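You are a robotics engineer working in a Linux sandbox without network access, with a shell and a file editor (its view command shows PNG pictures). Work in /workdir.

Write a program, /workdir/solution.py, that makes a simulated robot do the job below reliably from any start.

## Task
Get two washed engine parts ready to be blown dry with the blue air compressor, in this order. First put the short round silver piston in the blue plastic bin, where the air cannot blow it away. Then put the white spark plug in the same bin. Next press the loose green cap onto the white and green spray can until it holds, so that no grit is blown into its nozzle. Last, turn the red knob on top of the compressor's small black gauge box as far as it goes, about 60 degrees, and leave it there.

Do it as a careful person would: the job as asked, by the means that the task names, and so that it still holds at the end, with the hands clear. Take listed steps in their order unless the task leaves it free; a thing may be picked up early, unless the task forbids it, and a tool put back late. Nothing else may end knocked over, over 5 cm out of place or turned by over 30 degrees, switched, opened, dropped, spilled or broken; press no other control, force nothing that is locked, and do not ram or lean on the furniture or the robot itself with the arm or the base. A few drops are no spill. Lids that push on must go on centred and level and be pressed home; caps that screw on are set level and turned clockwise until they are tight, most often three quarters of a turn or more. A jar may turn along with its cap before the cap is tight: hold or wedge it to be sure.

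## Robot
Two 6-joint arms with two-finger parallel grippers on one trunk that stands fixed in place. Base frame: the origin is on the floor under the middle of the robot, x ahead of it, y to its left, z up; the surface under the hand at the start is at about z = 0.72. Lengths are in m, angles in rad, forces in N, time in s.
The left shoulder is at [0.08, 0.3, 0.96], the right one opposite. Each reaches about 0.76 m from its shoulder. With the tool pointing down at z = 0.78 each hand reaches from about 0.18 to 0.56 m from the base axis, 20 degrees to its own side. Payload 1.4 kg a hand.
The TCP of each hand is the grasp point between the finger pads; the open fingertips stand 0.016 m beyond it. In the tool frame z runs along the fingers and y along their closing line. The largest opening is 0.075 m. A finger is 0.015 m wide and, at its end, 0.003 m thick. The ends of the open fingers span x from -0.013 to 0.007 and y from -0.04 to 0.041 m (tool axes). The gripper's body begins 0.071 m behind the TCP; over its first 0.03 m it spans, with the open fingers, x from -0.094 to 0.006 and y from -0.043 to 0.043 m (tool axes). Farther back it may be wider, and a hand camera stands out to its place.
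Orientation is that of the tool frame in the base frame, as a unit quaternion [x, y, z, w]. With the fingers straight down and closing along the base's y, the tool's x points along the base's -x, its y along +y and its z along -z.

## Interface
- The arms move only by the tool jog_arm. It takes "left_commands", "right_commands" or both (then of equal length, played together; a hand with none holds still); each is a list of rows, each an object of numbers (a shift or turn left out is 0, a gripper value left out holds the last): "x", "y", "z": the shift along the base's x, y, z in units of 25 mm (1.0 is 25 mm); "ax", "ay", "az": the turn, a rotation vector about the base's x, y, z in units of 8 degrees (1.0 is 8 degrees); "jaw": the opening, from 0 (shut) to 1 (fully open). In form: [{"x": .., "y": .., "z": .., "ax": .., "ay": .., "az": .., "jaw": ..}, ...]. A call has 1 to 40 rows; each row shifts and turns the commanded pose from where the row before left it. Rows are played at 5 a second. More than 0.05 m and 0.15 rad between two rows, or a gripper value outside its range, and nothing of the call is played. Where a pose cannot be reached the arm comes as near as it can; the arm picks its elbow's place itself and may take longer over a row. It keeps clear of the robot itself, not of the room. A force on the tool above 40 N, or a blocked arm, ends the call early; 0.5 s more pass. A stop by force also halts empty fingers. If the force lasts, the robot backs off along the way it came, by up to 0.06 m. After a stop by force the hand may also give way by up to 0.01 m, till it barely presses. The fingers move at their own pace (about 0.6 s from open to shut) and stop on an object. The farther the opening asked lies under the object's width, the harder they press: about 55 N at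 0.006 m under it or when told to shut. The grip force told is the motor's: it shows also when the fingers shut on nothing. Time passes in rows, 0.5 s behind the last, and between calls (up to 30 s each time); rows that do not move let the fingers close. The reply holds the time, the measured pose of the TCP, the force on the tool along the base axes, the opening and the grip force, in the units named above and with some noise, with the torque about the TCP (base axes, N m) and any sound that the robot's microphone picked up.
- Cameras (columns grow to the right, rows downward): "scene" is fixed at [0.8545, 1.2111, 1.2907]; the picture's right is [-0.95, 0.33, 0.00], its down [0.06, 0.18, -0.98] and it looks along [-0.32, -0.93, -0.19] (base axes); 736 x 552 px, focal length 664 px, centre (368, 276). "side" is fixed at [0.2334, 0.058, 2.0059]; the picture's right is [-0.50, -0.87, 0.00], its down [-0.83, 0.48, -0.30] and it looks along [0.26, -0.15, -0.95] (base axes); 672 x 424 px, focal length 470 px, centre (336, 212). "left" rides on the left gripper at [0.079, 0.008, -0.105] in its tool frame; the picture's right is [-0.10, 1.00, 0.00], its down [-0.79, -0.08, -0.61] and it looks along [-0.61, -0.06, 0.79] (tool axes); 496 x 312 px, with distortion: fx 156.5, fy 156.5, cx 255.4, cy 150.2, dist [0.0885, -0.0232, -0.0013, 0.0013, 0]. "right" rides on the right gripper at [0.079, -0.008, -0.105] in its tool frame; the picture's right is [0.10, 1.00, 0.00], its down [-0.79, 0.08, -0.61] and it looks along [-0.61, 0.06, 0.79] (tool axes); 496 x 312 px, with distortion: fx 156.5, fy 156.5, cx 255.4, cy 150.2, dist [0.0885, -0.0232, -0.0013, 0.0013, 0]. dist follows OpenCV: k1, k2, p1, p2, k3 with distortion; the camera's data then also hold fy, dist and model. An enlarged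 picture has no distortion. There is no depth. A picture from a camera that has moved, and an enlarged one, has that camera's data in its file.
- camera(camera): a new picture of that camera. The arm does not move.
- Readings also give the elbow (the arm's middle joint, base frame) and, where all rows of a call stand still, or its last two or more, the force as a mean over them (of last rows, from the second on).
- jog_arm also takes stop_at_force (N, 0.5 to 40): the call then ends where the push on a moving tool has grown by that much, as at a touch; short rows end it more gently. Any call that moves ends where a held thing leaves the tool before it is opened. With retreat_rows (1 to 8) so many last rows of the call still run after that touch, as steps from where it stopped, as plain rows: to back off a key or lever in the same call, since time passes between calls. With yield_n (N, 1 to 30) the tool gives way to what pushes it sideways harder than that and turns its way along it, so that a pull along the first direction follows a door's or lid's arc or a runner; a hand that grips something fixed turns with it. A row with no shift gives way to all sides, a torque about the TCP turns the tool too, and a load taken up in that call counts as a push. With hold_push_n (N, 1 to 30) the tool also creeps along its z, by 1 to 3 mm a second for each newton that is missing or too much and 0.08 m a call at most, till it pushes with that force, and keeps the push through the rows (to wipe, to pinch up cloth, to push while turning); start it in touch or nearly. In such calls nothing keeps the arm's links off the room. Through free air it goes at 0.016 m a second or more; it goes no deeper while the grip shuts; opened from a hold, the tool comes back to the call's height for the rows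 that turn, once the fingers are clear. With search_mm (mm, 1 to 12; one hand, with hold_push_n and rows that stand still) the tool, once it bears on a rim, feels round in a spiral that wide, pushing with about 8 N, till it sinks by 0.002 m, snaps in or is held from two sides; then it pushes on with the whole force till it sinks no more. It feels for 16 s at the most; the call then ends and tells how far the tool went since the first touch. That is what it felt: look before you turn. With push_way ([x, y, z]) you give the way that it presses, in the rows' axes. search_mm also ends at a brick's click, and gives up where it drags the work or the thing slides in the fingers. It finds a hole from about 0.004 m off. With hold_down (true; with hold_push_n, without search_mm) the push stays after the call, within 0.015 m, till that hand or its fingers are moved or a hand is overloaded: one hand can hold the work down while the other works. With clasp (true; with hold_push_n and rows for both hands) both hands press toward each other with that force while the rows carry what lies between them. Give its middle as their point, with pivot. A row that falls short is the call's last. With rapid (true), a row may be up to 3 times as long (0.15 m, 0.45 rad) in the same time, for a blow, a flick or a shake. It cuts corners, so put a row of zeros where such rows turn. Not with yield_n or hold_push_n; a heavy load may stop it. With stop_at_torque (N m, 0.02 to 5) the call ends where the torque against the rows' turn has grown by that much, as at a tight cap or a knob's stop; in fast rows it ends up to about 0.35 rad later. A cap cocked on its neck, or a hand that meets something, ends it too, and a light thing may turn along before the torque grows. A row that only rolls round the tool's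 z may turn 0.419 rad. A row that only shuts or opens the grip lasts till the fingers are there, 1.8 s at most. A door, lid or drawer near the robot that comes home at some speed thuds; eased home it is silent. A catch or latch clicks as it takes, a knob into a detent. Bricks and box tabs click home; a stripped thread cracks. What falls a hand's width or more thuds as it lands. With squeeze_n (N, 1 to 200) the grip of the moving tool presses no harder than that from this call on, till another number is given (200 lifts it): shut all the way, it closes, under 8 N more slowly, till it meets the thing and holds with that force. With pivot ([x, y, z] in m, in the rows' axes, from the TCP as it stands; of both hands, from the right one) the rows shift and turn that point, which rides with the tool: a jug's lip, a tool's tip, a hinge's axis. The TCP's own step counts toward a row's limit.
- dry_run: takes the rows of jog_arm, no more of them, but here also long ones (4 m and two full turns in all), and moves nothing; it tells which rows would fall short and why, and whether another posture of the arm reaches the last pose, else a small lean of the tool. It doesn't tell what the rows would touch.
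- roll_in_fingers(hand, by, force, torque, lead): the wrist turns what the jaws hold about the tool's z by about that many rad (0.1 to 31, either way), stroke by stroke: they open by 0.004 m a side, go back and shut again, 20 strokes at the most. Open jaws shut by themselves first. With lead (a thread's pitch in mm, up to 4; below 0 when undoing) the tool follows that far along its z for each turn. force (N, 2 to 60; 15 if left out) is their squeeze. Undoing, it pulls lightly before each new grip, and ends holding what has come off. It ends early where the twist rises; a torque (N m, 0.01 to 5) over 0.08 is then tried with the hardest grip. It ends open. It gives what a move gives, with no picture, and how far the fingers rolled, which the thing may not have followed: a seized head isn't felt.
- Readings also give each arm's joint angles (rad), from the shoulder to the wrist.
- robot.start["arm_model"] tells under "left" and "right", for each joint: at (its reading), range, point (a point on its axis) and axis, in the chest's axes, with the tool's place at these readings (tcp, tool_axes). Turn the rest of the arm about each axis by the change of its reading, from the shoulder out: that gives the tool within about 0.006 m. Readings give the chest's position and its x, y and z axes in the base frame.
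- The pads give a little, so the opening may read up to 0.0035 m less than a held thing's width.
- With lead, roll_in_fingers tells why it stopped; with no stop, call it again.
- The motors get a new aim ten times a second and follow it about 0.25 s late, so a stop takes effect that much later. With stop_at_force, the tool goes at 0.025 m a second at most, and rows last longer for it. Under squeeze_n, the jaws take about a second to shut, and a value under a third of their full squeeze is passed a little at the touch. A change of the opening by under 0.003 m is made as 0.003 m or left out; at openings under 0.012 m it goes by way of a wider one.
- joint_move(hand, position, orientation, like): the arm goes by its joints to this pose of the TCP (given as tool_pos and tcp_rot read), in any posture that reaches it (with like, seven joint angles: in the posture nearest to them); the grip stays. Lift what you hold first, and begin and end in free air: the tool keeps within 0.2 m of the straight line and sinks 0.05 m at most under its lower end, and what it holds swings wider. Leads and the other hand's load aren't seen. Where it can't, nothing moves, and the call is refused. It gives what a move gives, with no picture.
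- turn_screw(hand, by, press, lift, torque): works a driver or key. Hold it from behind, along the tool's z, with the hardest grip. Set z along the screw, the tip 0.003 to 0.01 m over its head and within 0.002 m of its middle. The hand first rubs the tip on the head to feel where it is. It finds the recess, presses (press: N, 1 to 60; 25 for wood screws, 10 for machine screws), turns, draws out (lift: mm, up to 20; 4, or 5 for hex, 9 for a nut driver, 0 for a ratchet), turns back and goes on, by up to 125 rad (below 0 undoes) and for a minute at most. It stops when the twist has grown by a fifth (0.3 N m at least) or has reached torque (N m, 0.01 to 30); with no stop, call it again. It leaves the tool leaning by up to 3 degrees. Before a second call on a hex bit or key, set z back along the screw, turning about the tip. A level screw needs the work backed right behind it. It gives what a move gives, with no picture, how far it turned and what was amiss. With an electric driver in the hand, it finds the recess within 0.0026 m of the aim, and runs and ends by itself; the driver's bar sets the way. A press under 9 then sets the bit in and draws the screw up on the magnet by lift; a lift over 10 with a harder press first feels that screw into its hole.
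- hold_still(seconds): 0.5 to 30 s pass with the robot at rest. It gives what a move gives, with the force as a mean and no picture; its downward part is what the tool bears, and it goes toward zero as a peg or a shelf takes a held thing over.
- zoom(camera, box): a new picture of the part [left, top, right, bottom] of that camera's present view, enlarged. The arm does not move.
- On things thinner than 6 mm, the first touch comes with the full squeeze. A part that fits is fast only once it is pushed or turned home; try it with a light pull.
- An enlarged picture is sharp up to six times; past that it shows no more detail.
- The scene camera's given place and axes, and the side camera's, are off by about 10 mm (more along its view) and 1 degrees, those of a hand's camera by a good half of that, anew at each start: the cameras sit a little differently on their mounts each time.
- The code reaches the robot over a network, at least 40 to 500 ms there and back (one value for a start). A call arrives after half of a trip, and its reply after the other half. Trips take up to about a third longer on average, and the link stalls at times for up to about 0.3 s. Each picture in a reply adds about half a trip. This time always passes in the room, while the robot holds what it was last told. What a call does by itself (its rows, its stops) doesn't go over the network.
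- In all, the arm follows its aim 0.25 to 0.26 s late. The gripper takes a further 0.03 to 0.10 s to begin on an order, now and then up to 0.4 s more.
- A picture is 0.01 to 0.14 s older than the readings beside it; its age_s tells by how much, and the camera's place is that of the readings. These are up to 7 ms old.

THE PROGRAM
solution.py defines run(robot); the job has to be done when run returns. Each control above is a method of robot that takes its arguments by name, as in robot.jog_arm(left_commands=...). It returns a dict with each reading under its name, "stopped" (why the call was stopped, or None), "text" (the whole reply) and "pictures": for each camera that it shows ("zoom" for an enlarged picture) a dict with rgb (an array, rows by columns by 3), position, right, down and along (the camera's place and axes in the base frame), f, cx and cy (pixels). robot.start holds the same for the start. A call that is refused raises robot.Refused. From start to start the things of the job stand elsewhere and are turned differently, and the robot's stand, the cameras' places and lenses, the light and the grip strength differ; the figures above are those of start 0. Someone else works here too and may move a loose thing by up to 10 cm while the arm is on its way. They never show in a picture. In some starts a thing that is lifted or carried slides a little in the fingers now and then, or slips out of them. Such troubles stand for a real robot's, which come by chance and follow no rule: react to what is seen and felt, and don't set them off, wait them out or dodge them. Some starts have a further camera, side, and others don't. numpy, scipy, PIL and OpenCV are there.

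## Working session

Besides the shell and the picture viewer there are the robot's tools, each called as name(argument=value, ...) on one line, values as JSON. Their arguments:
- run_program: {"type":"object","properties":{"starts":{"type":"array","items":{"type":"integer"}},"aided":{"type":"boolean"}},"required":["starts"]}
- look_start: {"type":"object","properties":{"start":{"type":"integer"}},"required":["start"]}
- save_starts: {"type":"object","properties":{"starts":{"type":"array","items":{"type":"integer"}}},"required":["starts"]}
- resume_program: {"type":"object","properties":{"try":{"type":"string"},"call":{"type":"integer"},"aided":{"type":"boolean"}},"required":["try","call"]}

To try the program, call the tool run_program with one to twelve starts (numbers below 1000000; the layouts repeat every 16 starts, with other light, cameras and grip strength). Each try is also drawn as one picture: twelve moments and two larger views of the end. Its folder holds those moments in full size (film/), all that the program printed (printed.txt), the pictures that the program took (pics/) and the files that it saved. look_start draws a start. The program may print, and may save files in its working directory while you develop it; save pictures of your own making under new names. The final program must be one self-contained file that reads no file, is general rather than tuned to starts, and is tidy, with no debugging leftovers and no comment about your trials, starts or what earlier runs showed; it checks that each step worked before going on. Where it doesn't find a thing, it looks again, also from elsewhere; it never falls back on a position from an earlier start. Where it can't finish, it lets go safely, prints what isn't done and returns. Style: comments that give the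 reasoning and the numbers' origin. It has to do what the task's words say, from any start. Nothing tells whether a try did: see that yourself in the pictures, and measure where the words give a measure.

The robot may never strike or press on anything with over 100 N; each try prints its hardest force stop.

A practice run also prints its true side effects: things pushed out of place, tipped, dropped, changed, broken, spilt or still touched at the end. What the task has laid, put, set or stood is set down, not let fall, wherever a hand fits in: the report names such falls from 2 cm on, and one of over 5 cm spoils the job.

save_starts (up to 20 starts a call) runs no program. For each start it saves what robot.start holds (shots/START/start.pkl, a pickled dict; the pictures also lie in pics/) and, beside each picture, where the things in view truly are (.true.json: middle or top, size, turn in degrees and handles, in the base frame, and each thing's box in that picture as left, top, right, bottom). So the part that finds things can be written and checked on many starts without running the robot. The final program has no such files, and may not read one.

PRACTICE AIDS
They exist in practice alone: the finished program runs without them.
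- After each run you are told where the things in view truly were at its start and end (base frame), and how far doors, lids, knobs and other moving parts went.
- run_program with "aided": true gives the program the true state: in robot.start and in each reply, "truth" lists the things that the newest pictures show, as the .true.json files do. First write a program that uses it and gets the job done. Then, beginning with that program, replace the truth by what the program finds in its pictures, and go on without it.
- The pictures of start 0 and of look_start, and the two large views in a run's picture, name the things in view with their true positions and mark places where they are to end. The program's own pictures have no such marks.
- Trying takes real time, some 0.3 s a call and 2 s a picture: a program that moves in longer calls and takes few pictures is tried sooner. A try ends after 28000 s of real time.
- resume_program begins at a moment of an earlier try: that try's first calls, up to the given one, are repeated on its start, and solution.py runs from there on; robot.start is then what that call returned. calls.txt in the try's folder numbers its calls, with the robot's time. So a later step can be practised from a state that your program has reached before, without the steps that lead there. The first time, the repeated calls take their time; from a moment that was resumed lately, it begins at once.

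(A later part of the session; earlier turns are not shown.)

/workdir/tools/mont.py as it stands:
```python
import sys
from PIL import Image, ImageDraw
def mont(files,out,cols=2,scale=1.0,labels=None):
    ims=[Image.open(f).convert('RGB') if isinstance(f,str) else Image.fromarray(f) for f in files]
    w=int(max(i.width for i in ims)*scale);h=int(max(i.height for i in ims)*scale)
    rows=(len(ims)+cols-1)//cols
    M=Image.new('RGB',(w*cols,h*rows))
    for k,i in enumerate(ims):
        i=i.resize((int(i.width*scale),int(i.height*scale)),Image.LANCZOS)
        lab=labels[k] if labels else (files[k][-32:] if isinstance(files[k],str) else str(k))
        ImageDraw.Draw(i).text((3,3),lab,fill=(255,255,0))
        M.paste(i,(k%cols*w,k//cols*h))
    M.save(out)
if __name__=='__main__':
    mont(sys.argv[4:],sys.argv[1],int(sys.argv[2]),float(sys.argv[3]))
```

```bash
cd /workdir && cat src/a_geometry.py src/b_calibration.py
```

```text
import cv2
import numpy as np
from scipy import ndimage
from scipy.linalg import block_diag
from scipy.optimize import least_squares
from scipy.spatial.transform import Rotation

X, Y, Z = np.eye(3)
BENCH = 0.72  # height of the bench top, from the task


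# ---------------------------------------------------------------- geometry
# A pose is a pair (position, rotation matrix); most functions take stacks of them.

def unit(v):
    return v / np.maximum(np.linalg.norm(v, axis=-1, keepdims=True), 1e-12)


def rot(vector):
    return Rotation.from_rotvec(vector).as_matrix()


def rotvec(matrix):
    return Rotation.from_matrix(matrix).as_rotvec()


def about(axis, angle):
    """Rotation(s) about the coordinate axis 0, 1 or 2."""
    angle = np.asarray(angle, float)
    i, j = (axis + 1) % 3, (axis + 2) % 3
    R = np.zeros(angle.shape + (3, 3))
    R[..., axis, axis] = 1
    R[..., i, i] = R[..., j, j] = np.cos(angle)
    R[..., j, i] = np.sin(angle)
    R[..., i, j] = -R[..., j, i]
    return R


def apply(R, v):
    return (R @ np.asarray(v)[..., None])[..., 0]


def compose(a, b):
    return a[0] + apply(a[1], b[0]), a[1] @ b[1]


def inverse(a):
    R = np.swapaxes(a[1], -1, -2)
    return -apply(R, a[0]), R


def attitude(heading, lean, bank=0.0):
    """The tool pointing down, swung forward by lean, banked, then turned to a heading."""
    return about(2, heading) @ about(0, bank) @ about(1, np.pi - np.asarray(lean))


def length(*parts):
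    return np.sqrt(sum(p * p for p in parts))


def outside(*excess):
    """Signed distance from a shape, given by how far a point exceeds each of its extents."""
    return length(*[np.maximum(e, 0) for e in excess]) + np.minimum(np.maximum.reduce(excess), 0)


def from_box(P, centre, half, rounding=0.0):
    return outside(*[np.abs(P[..., i] - centre[i]) - (half[i] - rounding) for i in range(3)]) - rounding


def from_cylinder(P, radius, low, high, axis=2, rounding=0.0):
    return outside(length(P[..., axis - 1], P[..., axis - 2]) - (radius - rounding),
                   np.abs(P[..., axis] - (low + high) / 2) - ((high - low) / 2 - rounding)) - rounding


# ---------------------------------------------------------------- the arm
# Link sizes as in robot.start["arm_model"]. Joints: base yaw, shoulder, elbow, wrist pitch,
# wrist swing, roll; the three pitch angles add up to the tool's angle from straight up.

BASE = {'left': np.array([0.06, 0.3, 0.96]), 'right': np.array([0.06, -0.3, 0.96])}
SHOULDER, UPPER_ARM, FOREARM, FOREARM_BEND, WRIST_LINK = 0.02, 0.264, 0.2522, 0.2404, 0.074
WRIST = np.array([-0.044, 0, -0.1663])  # where the last two axes meet, in the tool frame
# The joint ranges less 0.15 rad for the joints' offsets. The elbow stays 0.3 rad short of
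# straight, where it would no longer follow a pose smoothly.
Q_LOW = np.array([-1.4, -1.41, FOREARM_BEND + 0.3, -1.41, -1.41, -1.95])
Q_HIGH = np.array([1.4, 1.95, 2.95, 1.41, 1.41, 1.95])


def chain(side, q):
    """Elbow, wrist pitch joint and tool pose at the joint angles q."""
    yaw, upper = q[..., 0], q[..., 1]
    fore, pitch = upper + q[..., 2] - FOREARM_BEND, upper + q[..., 2] + q[..., 3]
    out = np.stack([np.cos(yaw), np.sin(yaw), 0 * yaw], -1)

    def link(size, angle):
        return size * (np.sin(angle)[..., None] * out + np.cos(angle)[..., None] * Z)

    elbow = BASE[side] + SHOULDER * out + link(UPPER_ARM, upper)
    wrist = elbow + link(FOREARM, fore)
    R = about(2, yaw) @ about(1, pitch) @ about(0, q[..., 4]) @ about(2, q[..., 5])
    return elbow, wrist, (wrist + link(WRIST_LINK, pitch) - R @ WRIST, R)


def forward(side, q):
    return chain(side, q)[2]


def joints_for(side, pose):
    """Joint angles for a tool pose. Out of reach, the elbow's angle runs on below straight."""
    w = pose[0] + pose[1] @ WRIST - BASE[side]
    yaw = np.arctan2(w[..., 1], w[..., 0])
    M = about(2, -yaw) @ pose[1]
    pitch = np.arctan2(M[..., 0, 2], M[..., 2, 2]) % (2 * np.pi)
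    out = np.hypot(w[..., 0], w[..., 1]) - SHOULDER - WRIST_LINK * np.sin(pitch)
    up = w[..., 2] - WRIST_LINK * np.cos(pitch)
    cosine = (out ** 2 + up ** 2 - UPPER_ARM ** 2 - FOREARM ** 2) / (2 * UPPER_ARM * FOREARM)
    bend = np.arccos(np.clip(cosine, -1, 1))
    upper = np.arctan2(out, up) - np.arctan2(FOREARM * np.sin(bend), UPPER_ARM + FOREARM * np.cos(bend))
    elbow = bend + FOREARM_BEND
    return np.stack([yaw, upper, elbow - 3 * np.maximum(cosine - 1, 0), pitch - upper - elbow,
                     -np.arcsin(np.clip(M[..., 1, 2], -1, 1)), np.arctan2(M[..., 1, 0], M[..., 1, 1])], -1)


def beyond_range(q):
    return (np.maximum(Q_LOW - q, 0) + np.maximum(q - Q_HIGH, 0)).sum(-1)


def beads(corners, radius, spacing=0.009):
    """Spheres (x, y, z, radius) strung along a line through the corners."""
    corners = np.array(corners, float)
    runs = [np.linspace(a, b, int(np.ceil(np.linalg.norm(b - a) / spacing)), endpoint=False)
            for a, b in zip(corners, corners[1:])]
    points = np.concatenate(runs + [corners[-1:]])
    return np.c_[points, np.full(len(points), radius)]


def hand_parts(side, opening):
    """Both fingers, the body and the camera as spheres in the tool frame, measured in pictures."""
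    parts = []
    for s in (-1, 1):
        def at(x, thickness, z):
            return x, s * (opening / 2 + thickness), z
        # A finger is a right triangle that thickens from 3 mm at its tip to 28 mm at its base.
        parts.append(np.r_[
            beads([at(.006, .026, -.068), at(.006, .026, -.056), at(.006, .009, -.02), at(.006, .0015, .014),
                   at(-.006, .0015, .014), at(-.05, .012, -.036), at(-.096, .026, -.057),
                   at(-.096, .026, -.068), at(.006, .026, -.068)], .002),
            beads([at(.006, .002, -.056), at(.006, .002, .005)], .002),
            beads([at(-.096, .002, -.057), at(-.05, .002, -.036), at(-.014, .002, .005)], .002)])
    parts.append(np.r_[beads([(-.002, -.034, -.079), (-.002, .034, -.079), (-.086, .034, -.079),
                              (-.086, -.034, -.079), (-.002, -.034, -.079)], .009, .014),    # rail plate
                       beads([(-.044, 0, -.09), (-.044, 0, -.19)], .03, .02),                # motors
                       beads([(-.08, 0, -.1)], .018)])
    y = 0.008 if side == 'left' else -0.008
    parts.append(np.r_[beads([(-.01, y, -.125), (.07, y, -.125)], .006), beads([(.088, y, -.123)], .018)])
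    return parts


def arm_spheres(side, q, carried):
    """Centres and radii of spheres round the arm's links and those carried in the tool frame."""
    elbow, wrist, (p, R) = chain(side, q)
    centres = [wrist + (elbow - wrist) * t for t in np.linspace(0, 1, 7)]
    centres += [BASE[side] + (elbow - BASE[side]) * t for t in (0.5, 0.75)]
    # The wrist's swing motor stands out at right angles to the tool and does not roll with it.
    swing_axis = R @ about(2, -q[..., 5]) @ X
    centres += [p + R @ WRIST - swing_axis * d for d in (0.04, 0.065)]
    centres = np.stack(centres, -2)
    hand = p[..., None, :] + carried[:, :3] @ np.swapaxes(R, -1, -2)
    return np.concatenate([hand, centres], -2), np.r_[carried[:, 3], np.full(centres.shape[-2], 0.042)]


# ---------------------------------------------------------------- the things
# Sizes are measured in enlarged pictures. The frame of a thing that stands lies in the middle of
# its foot. The bin's low, open end lies at its -y. The plug's frame is in its middle, with x
# toward the thread. The compressor's frame is in the middle of its knob, with x along the knob's
# ridge before the turn and y toward the tank's wheeled end.

PISTON_R, PISTON_H = 0.030, 0.047
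CAP_R, CAP_H = 0.0326, 0.046
CAN_R, CAN_H = 0.0328, 0.1615
PLUG_R = 0.008
BIN_HALF, BIN_H, BIN_SILL, BIN_FLOOR = (0.0725, 0.1175), 0.125, 0.065, 0.004


def from_bin(P):
    x, y, z = np.abs(P[..., 0]), P[..., 1], P[..., 2]
    side = outside(np.abs(x - 0.0712) - 0.003, np.abs(y) - BIN_HALF[1], z - BIN_H)
    back = outside(x - BIN_HALF[0], np.abs(y - 0.1115) - 0.006, z - BIN_H)  # with its stacking lip
    sill = outside(x - BIN_HALF[0], np.abs(y + 0.1155) - 0.003, z - BIN_SILL)
    posts = outside(np.abs(x - 0.0655) - 0.007, np.abs(y + 0.1155) - 0.002, z - BIN_H)
    return np.minimum.reduce([side, back, sill, posts])


def from_compressor(P):
    return np.minimum.reduce([
        from_box(P, (.004, .004, -.056), (.037, .037, .044), .006),               # gauge box
        from_cylinder(P - (0, .004, -.05), .024, -.053, 0, 0),                    # gauge
        from_box(P, (.008, -.18, 0), (.085, .11, .085), .015),                    # motor
        from_cylinder(P - (.008, 0, -.195), .119, -.42, .069, 1, .055),           # tank
        from_cylinder(P - (.008, -.017, -.336), .073, -.137, .137, 0, .008)])     # wheels


def from_can(P):
    return np.minimum.reduce([from_cylinder(P, CAN_R, 0, 0.128), from_cylinder(P, 0.028, 0.1, 0.147, 2, 0.016),
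                              from_cylinder(P, 0.009, 0.1, CAN_H)])


# For each thing: the signed distance from it, and the corners of a box that holds it.
SHAPES = {
    'piston': (lambda P: from_cylinder(P, PISTON_R, 0, PISTON_H), (-.03, -.03, 0), (.03, .03, .047)),
    'cap': (lambda P: from_cylinder(P, CAP_R, 0, CAP_H, 2, 0.002), (-.033, -.033, 0), (.033, .033, .046)),
    'can': (from_can, (-.033, -.033, 0), (.033, .033, .162)),
    'plug': (lambda P: from_cylinder(P, PLUG_R, -0.035, 0.035, 0), (-.035, -.008, -.008), (.035, .008, .008)),
    'bin': (from_bin, (-.075, -.119, 0), (.075, .119, .125)),
    'knob': (lambda P: from_cylinder(P, 0.014, -0.013, 0.013), (-.014, -.014, -.013), (.014, .014, .013)),
    'compressor': (from_compressor, (-.13, -.42, -.41), (.146, .07, .085)),
    # The plate that carries the arms, in the base frame.
    'stand': (lambda P: from_box(P, (0, 0, .87), (.175, .43, .025)), (-.175, -.43, .845), (.175, .43, .895)),
}


def from_thing(name, pose, P, within=np.inf):
    """Distances of points from a thing; those beyond `within` are only bounded from below."""
    distance, low, high = SHAPES[name]
    local = (P - pose[0]) @ pose[1]
    result = np.maximum(low - local, local - high).max(-1)
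    near = result < within
    result[near] = distance(local[near])
    return result


# ---------------------------------------------------------------- self-calibration
# The readings are off by up to 6 degrees, mainly through a constant offset in each joint. These
# offsets and the seat of the hand's camera are found from the hand's own pictures: the two rays
# to any spot that shows in two pictures have to meet.

# What is found, with its expected spread: five joint offsets (the base yaw's would only turn
# the whole frame), the gains of the four joints' sag, and the camera's turn and shift.
SPREAD = np.r_[0.01, 0.015, 0.05, 0.05, 0.05, [0.3] * 4, [0.006] * 3, [0.0045] * 3]
SLACK = np.r_[[0.002] * 3, [0.0007] * 3]  # what is left over at a single pose, in rad and m


class Calibration:
    """Turns an arm's readings into true poses, in a frame of that arm's own."""

    def __init__(self, side):
        self.side, self.values, self.doubt = side, np.zeros(len(SPREAD)), SPREAD
        self.frame = np.zeros(3), np.eye(3)  # sets the bench level and at its known height

    def joint_errors(self, q):
        # Each joint gives way in proportion to the torque of the weight beyond it.
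        pitch = q[..., 1] + q[..., 2] + q[..., 3]
        wrist = 0.12 * np.sin(pitch) * np.cos(q[..., 4])
        elbow = wrist + 0.4 * np.sin(q[..., 1] + q[..., 2] - FOREARM_BEND)
        shoulder = elbow + 0.7 * np.sin(q[..., 1])
        torques = np.stack([shoulder, elbow, wrist, 0.06 * np.cos(pitch) * np.sin(q[..., 4])], -1)
        errors = np.zeros(q.shape) + np.r_[0, self.values[:5]]
        errors[..., 1:5] += torques * np.radians([0.45, 2.0, 4.5, 6.0]) * (1 + self.values[5:9])
        return errors

    def tool(self, q):
        return compose(self.frame, forward(self.side, q + self.joint_errors(q)))

    def to_room(self, points):
        return self.frame[0] + points @ self.frame[1].T

    def camera(self, q, mount):
        return compose(self.tool(q), (mount[0] + self.values[12:], rot(self.values[9:12]) @ mount[1]))

    def place(self, view):
        """Gives a view of this arm's camera its true pose, and marks what the hand hides in it."""
        view.pose = self.camera(view.q, view.mount)
        position, R = self.tool(view.q)
        view.free[:] = 1
        for part in hand_parts(self.side, view.width)[:3] + view.load:
            view.hide(np.c_[position + part[:, :3] @ R.T, part[:, 3]], 0.0015 + 1.5 * self.doubt[12:].max())
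        return view

    def readings_for(self, pose):
        true = joints_for(self.side, compose(inverse(self.frame), pose))
        return true - self.joint_errors(true - self.joint_errors(true))


class View:
    """A picture with its lens and its camera's pose (columns: right, down, along)."""

    def __init__(self, picture):
        self.rgb = picture['rgb']
        self.size = np.array(self.rgb.shape[1::-1])
        self.focal = np.array([picture['f'], picture.get('fy', picture['f'])])
        self.centre = np.array([picture['cx'], picture['cy']])
        self.dist = np.asarray(picture.get('dist', np.zeros(5)), float)
        axes = np.array([picture['right'], picture['down'], picture['along']]).T
        self.pose = np.array(picture['position']), rot(rotvec(axes))
        self.free = np.ones(self.rgb.shape[:2], np.uint8)  # 0 where the hand hides the room
        self.maps = {}

    def project(self, P):
        """Pixels of points; those that no part of the lens sees land far outside the picture."""
        local = (P - self.pose[0]) @ self.pose[1]
        depth = np.maximum(local[..., 2], 1e-6)
        x, y = local[..., 0] / depth, local[..., 1] / depth
        k1, k2, p1, p2, k3 = self.dist
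        r2 = x * x + y * y
        near = np.minimum(r2, 4.0)  # the polynomial folds back beyond the picture's corners
        gain = 1 + near * (k1 + near * (k2 + near * k3))
        bent = np.stack([x * gain + 2 * p1 * x * y + p2 * (near + 2 * x * x),
                         y * gain + 2 * p2 * x * y + p1 * (near + 2 * y * y)], -1)
        return np.where(r2[..., None] < 9, self.centre + self.focal * bent, -1e4)

    def local_rays(self, pixels):
        flat = ((np.asarray(pixels, float) - self.centre) / self.focal).reshape(-1, 1, 2)
        flat = cv2.undistortPointsIter(flat, np.eye(3), self.dist, None, None, (3, 30, 1e-7))[:, 0]
        return unit(np.c_[flat, np.ones(len(flat))])

    def rays(self, pixels):
        return self.local_rays(pixels) @ self.pose[1].T

    def hide(self, spheres, margin):
        """Marks the part of the picture that a convex body, given as spheres, covers."""
        points = (spheres[:, None, :3] + (spheres[:, None, 3:] + margin) * np.r_[np.eye(3), -np.eye(3)]).reshape(-1, 3)
        pixels = self.project(points)
        pixels = pixels[pixels[:, 0] > -1e4]
        if len(pixels) > 2:
            cv2.fillConvexPoly(self.free, cv2.convexHull(pixels.astype(np.int32)), 0)


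def keypoints(view, zoomed):
    """Rays, descriptors and the rays' errors for the spots in a picture and an enlarged part of it."""
    rest = view.free.copy()
    corners = view.project(zoomed.pose[0] + zoomed.rays([(0, 0), zoomed.size])).astype(int)
    cv2.rectangle(rest, corners[0], corners[1], 0, -1)
    rays, words, errors = [np.zeros((0, 3))], [np.zeros((0, 128))], [np.zeros(0)]
    for picture, mask in ((view, rest), (zoomed, zoomed.free)):
        # The square root evens out the grain between the dark and the bright parts.
        grey = np.sqrt(cv2.cvtColor(picture.rgb, cv2.COLOR_RGB2GRAY).astype(np.float32) + 4)
        grey = np.clip(128 + 45 * (grey - cv2.GaussianBlur(grey, (0, 0), 12)), 0, 255).astype(np.uint8)
        sift = cv2.SIFT_create(900, contrastThreshold=0.012, enable_precise_upscale=True)
        spots, found = sift.detectAndCompute(grey, mask)
        if spots:
            rays.append(picture.local_rays([np.add(spot.pt, 0.5) for spot in spots]))
            words.append(np.sqrt(found / found.sum(1, keepdims=True)))
            errors.append(np.array([0.3 + 0.08 * spot.size for spot in spots]) * rays[-1][:, 2] ** 1.5 / picture.focal[0])
    return np.concatenate(rays), np.concatenate(words), np.concatenate(errors)


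class Matches:
    """Pairs of spots that look alike and whose rays pass each other within the angle gate."""

    def __init__(self, views, keys, gate, ratio):
        found = [np.zeros((0, 9))]
        for i, j in zip(*np.triu_indices(len(views), 1)):
            base = views[j].pose[0] - views[i].pose[0]
            if np.linalg.norm(base) < 0.02 or min(len(keys[i][0]), len(keys[j][0])) < 2:
                continue
            a, b = keys[i][0] @ views[i].pose[1].T, keys[j][0] @ views[j].pose[1].T
            unlike = np.sqrt(np.maximum(1 - keys[i][1] @ keys[j][1].T, 0))
            mate, two = unlike.argmin(1), np.partition(unlike, 1, axis=1)
            good = (two[:, 0] < ratio * two[:, 1]) & (unlike.argmin(0)[mate] == np.arange(len(mate)))
            good &= np.abs((unit(np.cross(base, a)) * b[mate]).sum(1)) < gate
            good &= (b[mate] - a) @ unit(base) < gate  # the rays meet in front of the cameras
            found.append(np.c_[np.tile((i, j), (good.sum(), 1)), keys[i][0][good], keys[j][0][mate[good]],
                               np.hypot(keys[i][2][good], keys[j][2][mate[good]])])
        found = np.concatenate(found)
        self.i, self.j = found[:, :2].T.astype(int)
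        self.a, self.b, self.error = found[:, 2:5], found[:, 5:8], found[:, 8]

    def misses(self, position, R):
        """By how much the rays miss each other, in units of their error, for these camera poses."""
        a, b = apply(R[self.i], self.a), apply(R[self.j], self.b)
        base = unit(position[self.j] - position[self.i])
        u, v = np.cross(base, a), np.cross(base, b)
        return (u * b).sum(1) / np.sqrt(((u * u + v * v).sum(1)) / 2 + 1e-4) / self.error

    def points(self, position, R):
        """Where the rays meet, and the error of each point's height."""
        a, b = apply(R[self.i], self.a), apply(R[self.j], self.b)
        normal = np.cross(a, b)
        sine = np.maximum(np.linalg.norm(normal, axis=1), 1e-6)
        depth = (np.cross(position[self.j] - position[self.i], b) * normal).sum(1) / sine ** 2
        return position[self.i] + a * depth[:, None], np.abs(depth) * self.error / sine


def calibrate(cal, stations):
    """Fits the calibration to pairs of a picture and an enlarged part of it; gives the spots found."""
    views = [view for view, _ in stations]
    keys = [keypoints(*station) for station in stations]
    q = np.array([view.q for view in views])
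    mounts = tuple(np.array([view.mount[k] for view in views]) for k in (0, 1))
    count = len(SPREAD)

    def poses(x):
        cal.values, slack = x[:count] * SPREAD, x[count:].reshape(-1, 6) * SLACK
        position, R = cal.camera(q, mounts)
        return position + slack[:, 3:], rot(slack[:, :3]) @ R

    x = np.r_[cal.values / SPREAD, np.zeros(6 * len(views))]
    # First with a wide gate and only the clearest matches; wrong ones lose their weight by degrees.
    for gate, ratio, scales in ((0.1, 0.75, (30, 20, 14, 10, 7, 5, 4, 3, 2, 2)), (0.012, 0.88, (2, 1.5, 1.5))):
        for view, *pose in zip(views, *poses(x)):
            view.pose = tuple(pose)
        pairs = Matches(views, keys, gate, ratio)
        for scale in scales:
            e = pairs.misses(*poses(x))
            J = np.stack([pairs.misses(*poses(x + 1e-3 * step)) - e for step in np.eye(len(x))], 1) / 1e-3
            weight = 0.5 / (scale + e * e / scale) ** 2
            H = J.T @ (J * weight[:, None]) + np.eye(len(x))
            x = x - np.linalg.solve(H, J.T @ (weight * e) + x)
    good = np.abs(pairs.misses(*poses(x))) < 1.5
    points, errors = pairs.points(*poses(x))
    cal.doubt = np.sqrt(np.diag(np.linalg.inv(H))[:count]) * SPREAD
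    return points[good], errors[good]


def level(cal, points, errors):
    """Turns and shifts the arm's frame so that the spots on the bench lie level at its height."""
    near = (np.abs(points[:, 2] - BENCH) < 0.04) & (errors < 0.01)
    middle = np.array([0.5, 0.2, BENCH])
    points, errors = points[near] - middle, np.hypot(errors[near], 0.0007)
    A = np.c_[np.ones(len(points)), points[:, :2]]
    planes = np.stack(np.meshgrid(np.arange(-.03, .03, .001), *[np.arange(-.024, .025, .004)] * 2), -1).reshape(-1, 3)
    support = np.array([np.exp(-0.5 * ((A @ plane - points[:, 2]) / (errors + 0.001)) ** 2) @ (1 / errors) for plane in planes])
    plane = planes[support.argmax()]
    for _ in range(8):
        weight = 1 / (errors + (A @ plane - points[:, 2]) ** 2 / (2 * errors)) ** 2
        plane = np.linalg.solve(A.T @ (A * weight[:, None]) + np.diag([1e3, 1e4, 1e4]), A.T @ (weight * points[:, 2]))
    R = rot([-plane[2], plane[1], 0])
    cal.frame = compose((middle - R @ (middle + plane[0] * Z), R), cal.frame)
    return int((np.abs(A @ plane - points[:, 2]) < 2 * errors).sum())
```

```bash
cd /workdir && cat src/c_planning.py src/d_arm.py
```

```text
# ---------------------------------------------------------------- planning

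class Failed(Exception):
    """A step could not be done; the message says what went wrong."""


def best(cost, low, high, screen=None, tries=1500, rounds=22):
    """The cheapest point of a box, by sampling ever closer round the best points so far."""
    rng = np.random.default_rng(0)
    low, high = np.array(low, float), np.array(high, float)
    x = rng.uniform(low, high, (20 * tries if screen else tries, len(low)))
    if screen:  # a quick cost weeds out the hopeless points
        x = x[np.argsort(screen(x), kind='stable')[:tries]]
    c = cost(x)
    for i in range(rounds):
        keep = np.argsort(c)[:max(6, 80 - 5 * i)]
        spread = (high - low) * 0.12 * 0.86 ** i * rng.uniform(0.2, 1, (300, 1))
        more = np.clip(x[rng.choice(keep, 300)] + spread * rng.normal(size=(300, len(low))), low, high)
        x, c = np.r_[x[keep], more], np.r_[c[keep], cost(more)]
    return x[c.argmin()], c.min()


class Space:
    """The room that one arm has with a given opening and load, among the things as they stand."""
    AMPLE = 0.035  # more clearance than this is of no interest

    def __init__(self, arm, things, opening, load=None, floor=BENCH):
        self.side, self.cal, self.floor = arm.side, arm.cal, floor
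        self.things = dict(things, stand=(np.zeros(3), np.eye(3)))
        self.spheres = np.concatenate(hand_parts(arm.side, opening))
        self.load = slice(len(self.spheres), len(self.spheres) + (0 if load is None else len(load)))
        if load is not None:
            self.spheres = np.r_[self.spheres, load]
        centres, radii = arm_spheres(arm.other.side, arm.other.q, np.array([(-.03, 0, -.07, .1), (.088, 0, -.123, .03)]))
        self.other = centres, radii

    def gaps(self, q):
        """For joint readings q: each sphere's distance from each obstacle, the bench last."""
        centres, radii = arm_spheres(self.side, q + self.cal.joint_errors(q), self.spheres)
        centres = self.cal.to_room(centres)
        gaps = [from_thing(name, pose, centres, self.AMPLE + 0.045) for name, pose in self.things.items()]
        apart = np.full(centres.shape[:-1], 1.0)
        near = np.abs(centres[..., 1] - self.other[0][:, 1].mean()) < 0.3
        apart[near] = (np.linalg.norm(centres[near][:, None] - self.other[0], axis=-1) - self.other[1]).min(-1)
        return np.stack(gaps + [apart, centres[..., 2] - self.floor], -2) - radii

    def clearance(self, q):
        """The least distance from any obstacle but the bench."""
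        return self.gaps(q)[..., :-1, :].min((-1, -2))

    def route(self, start, goal, upright=None):
        """A smooth path of joint readings that keeps as clear as it can.

        With upright, an axis in the tool frame, that axis stays near the vertical."""
        ends = np.minimum(self.gaps(np.array([start, goal])).min((0, 2)), 0.006) - 0.002
        # First guesses: straight, then ever higher over the things, then also drawn in.
        for height, inward in ((0, 0), (0.22, 0), (0.3, 0), (0.3, 0.1), (0.42, 0.1), (0.15, 0.15)):
            path = self.relaxed(self.arch(start, goal, BENCH + height, inward), upright)
            fine = resampled(path, 4 * len(path))
            if (self.gaps(fine).min((0, 2)) > ends).all() and self.overreach(fine, path).max() < 0.06:
                return path
        raise Failed('no clear way for the %s arm' % self.side)

    def arch(self, start, goal, height, inward):
        count = int(np.clip(travel(np.linspace(start, goal, 5)).sum() / 0.02 + 8 + 12 * (height > BENCH), 8, 44))
        t = np.linspace(0, 1, count)[:, None]
        if height <= BENCH:
            return start + (goal - start) * t
        across = np.clip(2 * t - 0.5, 0, 1)
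        position, R = self.cal.tool(start + (goal - start) * across)
        raised = np.minimum(4 * np.minimum(t, 1 - t), 1)
        position = position + raised * (Z * np.maximum(height - position[:, 2:], 0)
                                        - inward * unit((position - BASE[self.side]) * (1, 1, 0)))
        path = np.clip(self.cal.readings_for((position, R)), Q_LOW, Q_HIGH)
        path[0], path[-1] = start, goal
        return path

    @staticmethod
    def overreach(q, path):
        """How far q is beyond the joints' ranges, widened to hold the path's ends."""
        low, high = np.min([Q_LOW, path[0], path[-1]], 0), np.max([Q_HIGH, path[0], path[-1]], 0)
        return np.maximum(low - q, 0) + np.maximum(q - high, 0)

    def relaxed(self, path, upright):
        """Pulls a path taut while the obstacles push it off (damped Gauss-Newton)."""
        groups = np.arange(0, len(self.spheres) + 11, 24)

        def strain(q):
            gaps = np.minimum.reduceat(self.gaps(q), groups, -1)
            gaps[..., -1, :] += 0.015  # the bench is even and well known
            gaps = gaps.reshape(q.shape[:-1] + (-1,))
            parts = [np.maximum(self.AMPLE - gaps, 0) / 0.03 + np.maximum(0.012 - gaps, 0) / 0.002,
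                     self.overreach(q, path) / 0.01]
            if upright is not None:
                parts.append((self.cal.tool(q)[1] @ upright)[..., :2] / 0.4)
            return np.concatenate(parts, -1)

        steps = np.diff(np.eye(len(path)), axis=0)
        bends = np.diff(steps, axis=0)
        stiffness = np.kron(steps.T @ steps / 0.02 ** 2 + bends.T @ bends / 0.005 ** 2, np.diag(LEVER ** 2))

        def energy(q):
            return (strain(q[1:-1]) ** 2).sum() + q.ravel() @ stiffness @ q.ravel()

        now, damping = energy(path), 1e4
        for _ in range(40):
            e = strain(path[1:-1] + np.r_[[np.zeros(6)], 1e-3 * np.eye(6)][:, None])
            J = np.moveaxis(e[1:] - e[0], 0, -1) / 1e-3
            H = block_diag(*(np.swapaxes(J, 1, 2) @ J)) + stiffness[6:-6, 6:-6]
            slope = np.einsum('nij,ni->nj', J, e[0]).ravel() + (stiffness @ path.ravel())[6:-6]
            for _ in range(6):
                trial = path.copy()
                trial[1:-1] -= np.linalg.solve(H + damping * np.diag(np.tile(LEVER ** 2, len(J))), slope).reshape(-1, 6)
                after = energy(trial)
                if after < now:
                    break
                damping *= 5
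            gain = now - after
            if gain > 0:
                path, now, damping = trial, after, damping / 3
            if gain < 0.002 * now:
                break
        return path


LEVER = np.array([0.45, 0.45, 0.4, 0.25, 0.18, 0.12])  # about how far each joint moves the hand, m/rad


def travel(path):
    """How far the farthest-moving part of the hand goes in each step of a path."""
    position, R = forward('left', path)
    corners = position[:, None] + np.array([(0, 0, .016), (-.1, 0, -.07), (.09, 0, -.12)]) @ np.swapaxes(R, 1, 2)
    return np.linalg.norm(np.diff(corners, axis=0), axis=-1).max(-1)


def resampled(path, count, marks=None):
    """Points along a path, evenly spaced in `marks` (by default in the points' numbers)."""
    marks = np.arange(len(path)) if marks is None else marks
    return np.stack([np.interp(np.linspace(0, marks[-1], count), marks, joint) for joint in path.T], -1)


# ---------------------------------------------------------------- driving an arm

OPEN = 0.075
# By friction each joint stays this far behind its command (rad), as measured in small steps.
PLAY = np.array([0.005, 0.015, 0.005, 0.006, 0.007, 0.007])


class Arm:
    def __init__(self, robot, side):
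        self.robot, self.side, self.cal = robot, side, Calibration(side)
        self.other, self.load = None, None
        self.take(robot.start)
        self.aim = self.q            # the command, in joint angles
        self.slack = np.zeros(6)     # where each joint stands in its play, from -1 to 1
        self.opening = self.width    # the opening that was asked for

    def take(self, reply):
        side = self.side
        self.read = np.array(reply[side + '_tool_pos']), Rotation.from_quat(reply[side + '_tcp_rot']).as_matrix()
        self.q = joints_for(side, self.read)
        self.width, self.force = reply[side + '_width'], np.array(reply[side + '_force'])
        self.reply = reply

    @property
    def pose(self):
        return self.cal.tool(self.q)

    def play(self, aims, rest=0, jaw=None, **options):
        """One call: a row to each aim, then some still rows. Tells why it stopped early, or None."""
        position, R = forward(self.side, np.r_[[self.aim], np.reshape(aims, (-1, 6))])
        rows = []
        for shift, turn in zip(np.diff(position, axis=0), R[1:] @ np.swapaxes(R[:-1], 1, 2)):
            turn = rotvec(turn)
            parts = int(max(np.linalg.norm(shift) / 0.048, np.linalg.norm(turn) / 0.145)) + 1  # a row's limits
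            step = np.r_[shift / 0.025, np.degrees(turn) / 8] / parts
            rows += [dict(zip(('x', 'y', 'z', 'ax', 'ay', 'az'), map(float, step))) for _ in range(parts)]
        rows += [{'x': 0.0} for _ in range(rest)]
        if jaw is not None:
            self.opening = jaw
            rows[0]['jaw'] = float(np.clip(jaw / OPEN, 0, 1))
        self.take(self.robot.jog_arm(**{self.side + '_commands': rows}, **options))
        if self.reply['stopped'] or 'out of reach' in self.reply['text']:
            self.aim, self.slack = self.q, np.zeros(6)
        elif len(aims):
            self.aim = aims[-1]
        return self.reply['stopped']

    def run(self, path, **options):
        """Goes along joint readings, one a row, leading each joint by its play."""
        aims, aim, before = [], self.aim, self.q
        for q in path:
            # A joint that has next to nothing to do is not thrown right across its play.
            slack = np.clip(self.slack + (q - before) / 0.002, -1, 1)
            aim = aim + (q - before) + PLAY * (slack - self.slack)
            self.slack, before = slack, q
            aims.append(aim)
        return self.play(aims, **options)

    def settle(self, q, within):
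        """Corrects by the readings till the TCP is where it is wanted, but leans on nothing."""
        spent = np.zeros(3)
        for _ in range(6):
            off = forward(self.side, q)[0] - self.read[0]
            if np.linalg.norm(off) < within and np.abs(q - self.q).max() < 8 * within:
                break
            before = self.read[0]
            if self.run([q]):
                break
            spent += off - (self.read[0] - before)
            if np.linalg.norm(spent) > 0.012:
                break

    def follow(self, path, space=None, within=0.004):
        """Drives along a path: slower, and with more corrections, the nearer the obstacles are."""
        path = resampled(path, 3 * len(path) - 2)
        room = np.full(len(path), Space.AMPLE) if space is None else space.gaps(path)[..., :-1, :].min((1, 2))
        stride = np.clip(0.7 * (room[1:] - 0.003), 0.006, 0.03)
        turn = np.abs(np.diff(path, axis=0)[:, [0, 3, 4, 5]]).sum(1) + np.abs(np.diff(path[:, 1] + path[:, 2]))
        marks = np.r_[0, np.cumsum(np.maximum(travel(path) / stride, turn / 0.11) + 1e-6)]
        rows = resampled(np.c_[path, room], int(np.ceil(marks[-1])) + 1, marks)[1:]
        while len(rows):
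            tight = np.cumsum(rows[:30, 6] < 0.018)
            count = np.searchsorted(tight, 5, 'right')
            stopped = self.run(rows[:count, :6])
            if stopped:
                raise Failed('the %s arm was stopped: %s' % (self.side, stopped))
            if count < len(rows) and tight[count - 1]:
                self.settle(rows[count - 1, :6], 0.003)
            rows = rows[count:]
        self.settle(path[-1], within)

    def line(self, pose):
        """Joint readings along the straight line from here to a pose."""
        (a, A), t = self.pose, np.linspace(0, 1, 8)[:, None]
        return self.cal.readings_for((a + (pose[0] - a) * t, rot(rotvec(pose[1] @ A.T) * t) @ A))

    def look(self, box=None):
        if box is None:
            picture = self.robot.camera(camera=self.side)['pictures'][self.side]
        else:
            picture = self.robot.zoom(camera=self.side, box=[int(b) for b in box])['pictures']['zoom']
        view = View(picture)
        view.q, view.mount, view.width = self.q, compose(inverse(self.read), view.pose), self.width
        view.load = [] if self.load is None else [self.load]
        return self.cal.place(view)
```

```bash
cd /workdir && cat src/e_seeing.py exp/survey2.py exp/dbg.py
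```

```text
# ---------------------------------------------------------------- finding the things
# A thing is found where its edges and colours fit the pictures best. An edge point is a row of
# four vectors: its place, the edge's direction and the normals of the two faces that meet there.

def ring(radius, height, count, face=Z):
    angle = (np.arange(count) + 0.5) * 2 * np.pi / count
    out = np.stack([np.cos(angle), np.sin(angle), 0 * angle], -1)
    return np.stack([radius * out + height * Z, np.cross(Z, out), out, face + 0 * out], 1)


def line(a, b, count, *faces):
    a, b = np.array(a, float), np.array(b, float)
    points = a + (b - a) * (np.arange(count)[:, None] + 0.5) / count
    return np.stack(np.broadcast_arrays(points, unit(b - a), faces[0], faces[-1]), 1)


def bin_edges():
    edges = []
    (x, y), (fx, fy) = BIN_HALF, (0.0705, 0.1155)
    for s in (-1, 1):
        edges += [line((s * x, -y, BIN_H), (s * x, y, BIN_H), 12, Z), line((s * fx, -fy, 0), (s * fx, fy, 0), 10, s * X),
                  line((-fx, s * fy, 0), (fx, s * fy, 0), 6, s * Y)]
        edges += [line((s * fx, t * fy, 0), (s * fx, t * fy, BIN_H), 6, s * X, t * Y) for t in (-1, 1)]
    edges += [line((-x, y, BIN_H), (x, y, BIN_H), 8, Z), line((-.055, -fy, BIN_SILL), (.055, -fy, BIN_SILL), 8, -Y)]
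    return np.concatenate(edges)


class Look:
    """What a thing looks like: edges, round walls (radius, from, to, points) and coloured spots."""

    def __init__(self, edges, walls, spots, step, turns=1, axes=np.eye(3)):
        self.edges, self.walls, self.spots = np.concatenate(edges), walls, spots
        self.step, self.turns, self.axes = step, turns, axes

    def outline(self, eye):
        """Places, directions and visibility of the edge points for eyes (n, 3) in the thing's frame."""
        eye = eye @ self.axes
        shape = (len(eye),) + self.edges[:, 0].shape
        points, ways = [np.broadcast_to(self.edges[:, 0], shape)], [np.broadcast_to(self.edges[:, 1], shape)]
        sight = eye[:, None] - self.edges[:, 0]
        seen = [((sight * self.edges[:, 2]).sum(-1) > 0) | ((sight * self.edges[:, 3]).sum(-1) > 0)]
        away, bearing = np.hypot(eye[:, 0], eye[:, 1]), np.arctan2(eye[:, 1], eye[:, 0])
        for radius, low, high, count in self.walls:
            for s in (-1, 1):  # a round wall's outline lies where the sight grazes it
                angle = bearing + s * np.arccos(np.minimum(radius / away, 1))
                foot = radius * np.stack([np.cos(angle), np.sin(angle), 0 * angle], -1)
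                points.append(foot[:, None] + np.linspace(low, high, count)[:, None] * Z)
                ways.append(np.broadcast_to(Z, points[-1].shape))
                seen.append(np.repeat((away > 1.5 * radius)[:, None], count, 1))
        return np.concatenate(points, 1) @ self.axes.T, np.concatenate(ways, 1) @ self.axes.T, np.concatenate(seen, 1)


def dots(radius, height, count=6):
    return ring(radius, height, count)[:, 0]


def along_x(*places):
    return np.outer(places, X)


LOOKS = {
    'piston': Look([ring(PISTON_R - 0.0003, PISTON_H, 32), ring(PISTON_R, 0, 16, -Z)], [(PISTON_R, 0.008, 0.042, 4)],
                   [('grey', 0.3, dots(0.018, PISTON_H))], 0.005),
    'cap': Look([ring(CAP_R - 0.0008, CAP_H - 0.0006, 24), ring(CAP_R, 0, 24, -Z)], [(CAP_R, 0.005, 0.04, 4)],
                [('green', 1, np.r_[dots(0.022, 0.04), dots(0.022, 0.008)])], 0.005),
    'can': Look([ring(CAN_R, 0.003, 16, -Z), ring(CAN_R, 0.1235, 24, -Z), ring(0.0165, 0.147, 12), ring(0.0078, CAN_H, 8)],
                [(CAN_R, 0.015, 0.115, 8)], [('grey', 0.3, dots(0.015, 0.14))], 0.005),
    'plug': Look([ring(0.005, 0.035, 4)], [(0.00525, -0.025, 0, 5), (0.005, 0.02, 0.033, 3)],
                 [('white', 1, along_x(-.024, -.018, -.012, -.006, 0)), ('white', -0.5, along_x(.02, .026, .032))],
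                 0.003, 24, about(1, np.pi / 2)),
    'bin': Look([bin_edges()], [], [('blue', 1, np.array([(x, y, z) for x in (-.06, .06) for y in (-.1, 0, .1) for z in (.01, .06)]))],
                0.01, 48),
    'knob': Look([ring(0.014, -0.012, 12, -Z)], [(0.0135, -0.01, 0, 2)], [('red', 1, np.r_[dots(0.008, -0.006), [0.008 * Z]])], 0.004),
}


def colour_map(view, kind, scale):
    """How much each pixel is of a kind, from 0 to 1; scale is in pixels a metre."""
    rgb = cv2.GaussianBlur(view.rgb.astype(np.float32), (0, 0), 0.8)
    if kind == 'white':  # brighter than what lies within 1 cm on either side
        light = np.log(rgb.min(2) + 10)
        disc = cv2.getStructuringElement(cv2.MORPH_ELLIPSE, (int(0.011 * scale) * 2 + 3,) * 2)
        return np.clip((cv2.morphologyEx(light, cv2.MORPH_TOPHAT, disc) - 0.08) / 0.25, 0, 1)
    # A colour cast lifts one channel by up to 15 % over the others, a paint by 35 % and more.
    leads = (rgb - np.maximum(np.roll(rgb, 1, 2), np.roll(rgb, 2, 2))) / (rgb + 10)
    paints = np.clip((leads - 0.14) / 0.14, 0, 1)
    return 1 - paints.max(2) if kind == 'grey' else paints[..., ('red', 'green', 'blue').index(kind)].copy()


def edge_map(view, blur, contrast):
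    """The edges' directions as doubled angles, of length 1 where they are well over that contrast."""
    light = cv2.GaussianBlur(np.log(view.rgb.astype(np.float32) + 20), (0, 0), blur)
    gx, gy = (cv2.Scharr(light, -1, *d) * (np.hypot(blur, 1) * 2.5 / 32) for d in ((1, 0), (0, 1)))
    xx, yy, xy = (gx * gx).mean(2), (gy * gy).mean(2), (gx * gy).mean(2)
    return np.dstack([yy - xx, -2 * xy]) / (xx + yy + contrast ** 2)[..., None]


def sampled(image, pixels):
    pixels = pixels.astype(np.float32) - 0.5
    return np.concatenate([cv2.remap(image, pixels[k:k + 30000], None, cv2.INTER_LINEAR) for k in range(0, len(pixels), 30000)])


def looked_up(view, key, pixels):
    """Values of a map of the picture, which is made when it is first asked for."""
    if key not in view.maps:
        view.maps[key] = (edge_map(view, *key[1:]) if key[0] == 'edge' else colour_map(view, *key)).astype(np.float32)
    return sampled(view.maps[key], pixels)


def in_sight(view, pixels):
    return sampled(view.free, pixels) > 0


def pixels_a_metre(view, position):
    # Rounded to steps of a third, so that the maps made for it are used again.
    scale = view.focal[0] / np.clip(np.linalg.norm(position.mean(0) - view.pose[0]), 0.1, 1)
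    return 1.33 ** np.round(np.log(scale) / np.log(1.33))


def colour_fit(name, pose, views):
    """For a stack of poses: how well the thing's colours show where they should."""
    total = 0
    for kind, weight, spots in LOOKS[name].spots:
        points = pose[0][:, None] + spots @ np.swapaxes(pose[1], -1, -2)
        sums, counts = 0, 0
        for view in views:
            pixels = view.project(points)
            seen = in_sight(view, pixels)
            key = kind, pixels_a_metre(view, pose[0]) if kind == 'white' else 0
            sums, counts = sums + (looked_up(view, key, pixels) * seen).sum(1), counts + seen.sum(1)
        total = total + weight * sums / np.maximum(counts, 0.3 * len(views) * len(spots))
    return total


def edge_fit(name, pose, views, within):
    """For a stack of poses: the share of the thing's edges that show within that distance."""
    sums, counts, possible = 0, 0, 0
    back = np.swapaxes(pose[1], -1, -2)
    for view in views:
        points, ways, seen = LOOKS[name].outline(apply(back, view.pose[0] - pose[0]))
        possible = possible + seen.sum(1)
        points = pose[0][:, None] + points @ back
        pixels = view.project(points)
        way = unit(view.project(points + 0.001 * ways @ back) - pixels)
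        seen &= in_sight(view, pixels)
        blur = max(0.7, round(0.5 * within * pixels_a_metre(view, pose[0]), 1))
        edge = looked_up(view, ('edge', blur, 0.07 if within > 0.001 else 0.15), pixels)
        agree = edge[..., 0] * (way[..., 0] ** 2 - way[..., 1] ** 2) + edge[..., 1] * 2 * way[..., 0] * way[..., 1]
        sums, counts = sums + (agree * seen).sum(1), counts + seen.sum(1)
    return sums / np.maximum(counts, 0.3 * possible + 1)


def refined(name, pose, views, shifts, turns=(), reach=0.006):
    """The best-fitting pose near one, shifted along and turned about the given directions."""
    shifts, turns = np.reshape(shifts, (-1, 3)), np.reshape(turns, (-1, 3))
    size = np.linalg.norm(SHAPES[name][2])
    pattern = np.random.default_rng(0).uniform(-1, 1, (40 * (len(shifts) + len(turns)), len(shifts) + len(turns)))
    pattern[0] = 0
    while True:
        x = pattern * reach
        poses = pose[0] + x[:, :len(shifts)] @ shifts, rot(x[:, len(shifts):] @ turns / size) @ pose[1]
        within = 0.004 if reach > 0.004 else 0.002 if reach > 0.0012 else 0.0008
        fits = edge_fit(name, poses, views, within)
        k = (fits + 0.5 * colour_fit(name, poses, views)).argmax()
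        pose, reach = (poses[0][k], poses[1][k]), reach * 0.6
        if reach < 0.0003:
            return pose


def fit(name, pose, views):
    poses = pose[0][None], pose[1][None]
    return edge_fit(name, poses, views, 0.002)[0], colour_fit(name, poses, views)[0]


def search(name, views, low, high, height, resting=np.eye(3)):
    """The best-fitting pose of a thing at that height, within a rectangle of the bench."""
    look = LOOKS[name]
    x, y = np.meshgrid(*[np.arange(a, b, look.step) for a, b in zip(low, high)])
    places = np.c_[x.ravel(), y.ravel(), np.full(x.size, height)]
    turns = about(2, np.arange(look.turns) * 2 * np.pi / look.turns) @ resting
    # The colours narrow it down, first at any one turn, then at each; the edges decide.
    colours = np.max([colour_fit(name, (places, R), views) for R in turns[::max(1, look.turns // 6)]], 0)
    places = places[np.argsort(-colours)[:max(400, (colours > 0.8 * colours.max()).sum() // look.turns)]]
    poses = np.repeat(places, len(turns), 0), np.tile(turns, (len(places), 1, 1))
    colours = colour_fit(name, poses, views)
    keep = np.argsort(-colours)[:3000 if look.turns > 1 else None]
    poses = poses[0][keep], poses[1][keep]
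    fits = edge_fit(name, poses, views, 1.2 * look.step) + colours[keep]
    found = []
    for _ in range(3):
        k = fits.argmax()
        found.append(refined(name, (poses[0][k], poses[1][k]), views, [X, Y], [Z] if look.turns > 1 else (), 1.2 * look.step))
        fits[(np.linalg.norm(poses[0] - poses[0][k], axis=1) < 2.5 * look.step) & (poses[1][:, :, 0] @ poses[1][k, :, 0] > 0.8)] = -9
    return max(found, key=lambda pose: sum(fit(name, pose, views)))
import pickle,time
S=[(.38,.42,.97,0,5,0),(.47,.45,.98,-40,15,5),(.54,.34,.98,-70,10,25),(.50,.30,.96,35,15,-20),(.42,.26,1.02,-10,10,0),(.57,.22,1.0,-30,35,0),(.52,.16,1.0,35,30,0),(.45,.11,.98,-75,10,10),(.32,.12,1.0,-15,5,0),(.34,.24,1.1,-35,45,0),(.40,.14,1.16,-70,65,0),(.52,.2,1.14,-70,55,30)]
def run(robot):
    L,R=Arm(robot,'left'),Arm(robot,'right'); L.other,R.other=R,L; log=[]; E=[]
    p,Q=L.pose
    if p[2]<.96: L.follow(L.line((np.r_[p[:2],.96],Q)),within=.01)
    for s in S:
        q=L.cal.readings_for((np.array(s[:3]),attitude(*np.radians(s[3:]))))
        L.follow(np.linspace(L.q,q,8),within=.01); e=(L.pose[0]-s[:3])*1e3; E.append(e)
        L.play([],rest=1)
        v=L.look(); z=L.look((124,0,372,156)); log.append(dict(raw=vars(v),zoom=vars(z)))
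    print(np.mean(E,0).round(1),np.std(E,0).round(1))
    pickle.dump(dict(log=log,start=robot.start,truth=L.reply['truth']),open('log.pkl','wb'))
np.set_printoptions(precision=3,suppress=True,linewidth=200)
_play=Arm.play
def play(self,aims,**k):
    s=_play(self,aims,**k)
    r=self.reply; extra={k:v for k,v in r.items() if not k.startswith(('left_','right_','chest')) and k not in('text','truth','pictures','t','stopped')}
    print('  t',r['t'],'n',len(aims),'aim-q',((self.aim-self.q)*1e3).round(0),'q',self.q,'F',self.force,s,extra)
    return s
Arm.play=play
```

```bash
cd /workdir && cat tools/lib.py tools/det1.py tools/cal2.py; ls /tmp/*.pkl | head -50; cat start0/pics/000_scene.true.json 2>/dev/null | head -50; ls start0/pics shots/0 shots/0/pics
```

```text
import sys,glob,pickle,time,json,os
sys.path.insert(0,'/workdir/tools')
for _f in sorted(glob.glob('/workdir/src/[a-y]_*.py')): exec(compile(open(_f).read(),_f,'exec'))
from mont import mont
np.set_printoptions(precision=4,suppress=True,linewidth=180)
def start_truth(s):
    th={}
    for f in glob.glob(f'/workdir/shots/{s%16}/pics/*.true.json'):
        for t in json.load(open(f))['things']: th[t['name']]=t
    return th
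def read_pose(r,side): return np.array(r[side+'_tool_pos']),Rotation.from_quat(r[side+'_tcp_rot']).as_matrix()
def bright(rgb,g=.7): return (255*(rgb/255.)**g).astype(np.uint8)
def as_view(d):
    v=View.__new__(View); v.load=[]; v.maps={}; v.__dict__.update(d); return v
def survey_data(s):
    d=pickle.load(open(glob.glob(f'/workdir/runs/{"009" if s<23 else "011"}_start{s}/log.pkl')[0],'rb'))
    return [as_view(l['raw']) for l in d['log']],[as_view(l['zoom']) for l in d['log']],d['start']
def world(s):
    T=start_truth(s); o={}
    for k,n in (('cap','lid'),('piston','piston'),('can','chain lube can'),('bin','parts bin')):
        o[k]=(np.array([*T[n]['centre'][:2],BENCH]),about(2,np.radians(T[n]['yaw'])))
    o['plug']=(np.array(T['spark plug']['centre']),np.eye(3)); o['knob']=o['compressor']=(np.array(T['air compressor switch']['centre']),np.eye(3)); return o
def calibrated(s):
    R,Zm,st=survey_data(s); cal=Calibration('left'); cal.__dict__.update(pickle.load(open(f'/tmp/cal{s}.pkl','rb'))[0])
    for v in R+Zm: cal.place(v)
    return R,Zm,cal
def overlay(v,things,s=1,g=.7):
    im=cv2.resize(bright(v.rgb,g),None,fx=s,fy=s,interpolation=cv2.INTER_CUBIC)
    for name,pose in things.items():
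        name=name.split('#')[0]
        if name not in LOOKS: continue
        P,W,seen=LOOKS[name].outline(((v.pose[0]-pose[0])@pose[1])[None]); P=pose[0]+P[0]@pose[1].T; W=W[0]@pose[1].T
        for a,b in zip(v.project(P-.001*W)[seen[0]]*s,v.project(P+.001*W)[seen[0]]*s):
            if abs(a).max()<3000: cv2.line(im,np.round((a-.5)*16).astype(int),np.round((b-.5)*16).astype(int),(255,255,0),1,cv2.LINE_AA,4)
    return im
def crop_at(im,v,P,half,s=1,out=300):
    c=v.project(P)*s; h=half*v.focal[0]*s/max(((P-v.pose[0])@v.pose[1])[2],.05); k=out/2/h
    return cv2.warpAffine(im,np.array([[k,0,out/2-k*c[0]],[0,k,out/2-k*c[1]]]),(out,out),flags=cv2.INTER_CUBIC)
def yaw_of(R): return np.arctan2(R[1,0],R[0,0])
from lib import *
for s in map(int,sys.argv[1:]):
    R,Zm,cal=calibrated(s); W=world(s); F={}; out='%d'%s; V=R[:10]+Zm[:10]
    for n in ('piston','cap','can','plug','bin','knob'):
        t0=time.time()
        F[n]=search(n,R+Zm if n=='knob' else V,(.22,-.2) if n!='knob' else (.3,-.45),(.8,.6) if n!='knob' else (.8,0),W[n][0][2])
        e=(F[n][0]-W[n][0])*1e3; f=fit(n,F[n],V if n!='knob' else R+Zm); z=(refined(n,F[n],V if n!='knob' else R+Zm,np.eye(3),[Z] if LOOKS[n].turns>1 else (),.003)[0][2]-W[n][0][2])*1e3
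        out+=' | %s %3.0f %3.0f z%2.0f'%(n[:3],e[0],e[1],z)+(' %3.0fd'%np.degrees(yaw_of(F[n][1]@W[n][1].T)) if n in('plug','bin') else '')+' %.2f %.2f %.0fs'%(*f,time.time()-t0)
    print(out,flush=True); pickle.dump(F,open(f'/tmp/found{s}.pkl','wb'))
from lib import *
for s in map(int,sys.argv[1:]):
    t0=time.time(); R,Zm,st=survey_data(s); cal=Calibration('left')
    for v in R+Zm: cal.place(v)
    P,E=calibrate(cal,list(zip(R,Zm))); n=level(cal,P,E)
    for v in R+Zm: cal.place(v)
    print(s,len(P),'bench',n,'off',np.degrees(cal.values[:5]).round(1),'sag',cal.values[5:9].round(2),'cam',np.degrees(cal.values[9:12]).round(1),(cal.values[12:]*1e3).round(1),'sd',(cal.doubt[12:]*1e3).round(1),'tilt',np.degrees(rotvec(cal.frame[1]))[:2].round(2),'dz %.1f'%((cal.to_room(np.array([.5,.2,.72]))[2]-.72)*1e3),'%.0fs'%(time.time()-t0),flush=True)
    pickle.dump((vars(cal),P,E),open(f'/tmp/cal{s}.pkl','wb'))
/tmp/cal16.pkl
/tmp/cal17.pkl
/tmp/cal18.pkl
/tmp/cal19.pkl
/tmp/cal20.pkl
/tmp/cal21.pkl
/tmp/cal22.pkl
/tmp/cal23.pkl
/tmp/cal24.pkl
/tmp/cal25.pkl
/tmp/cal26.pkl
/tmp/cal27.pkl
/tmp/cal28.pkl
/tmp/cal29.pkl
/tmp/cal30.pkl
/tmp/cal31.pkl
/tmp/found16.pkl
/tmp/found17.pkl
/tmp/found18.pkl
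/tmp/found19.pkl
/tmp/found20.pkl
/tmp/found21.pkl
/tmp/found22.pkl
/tmp/found23.pkl
/tmp/found24.pkl
/tmp/found25.pkl
/tmp/found26.pkl
/tmp/found27.pkl
/tmp/found28.pkl
/tmp/found29.pkl
/tmp/found30.pkl
/tmp/found31.pkl
shots/0:
pics
start.pkl

shots/0/pics:
000_left.json
000_left.png
000_left.true.json
000_right.json
000_right.png
000_right.true.json
000_scene.json
000_scene.png
000_scene.true.json
000_side.json
000_side.png
000_side.true.json

start0/pics:
000_left.json
000_left.png
000_right.json
000_right.png
000_scene.json
000_scene.png
000_side.json
000_side.png
```

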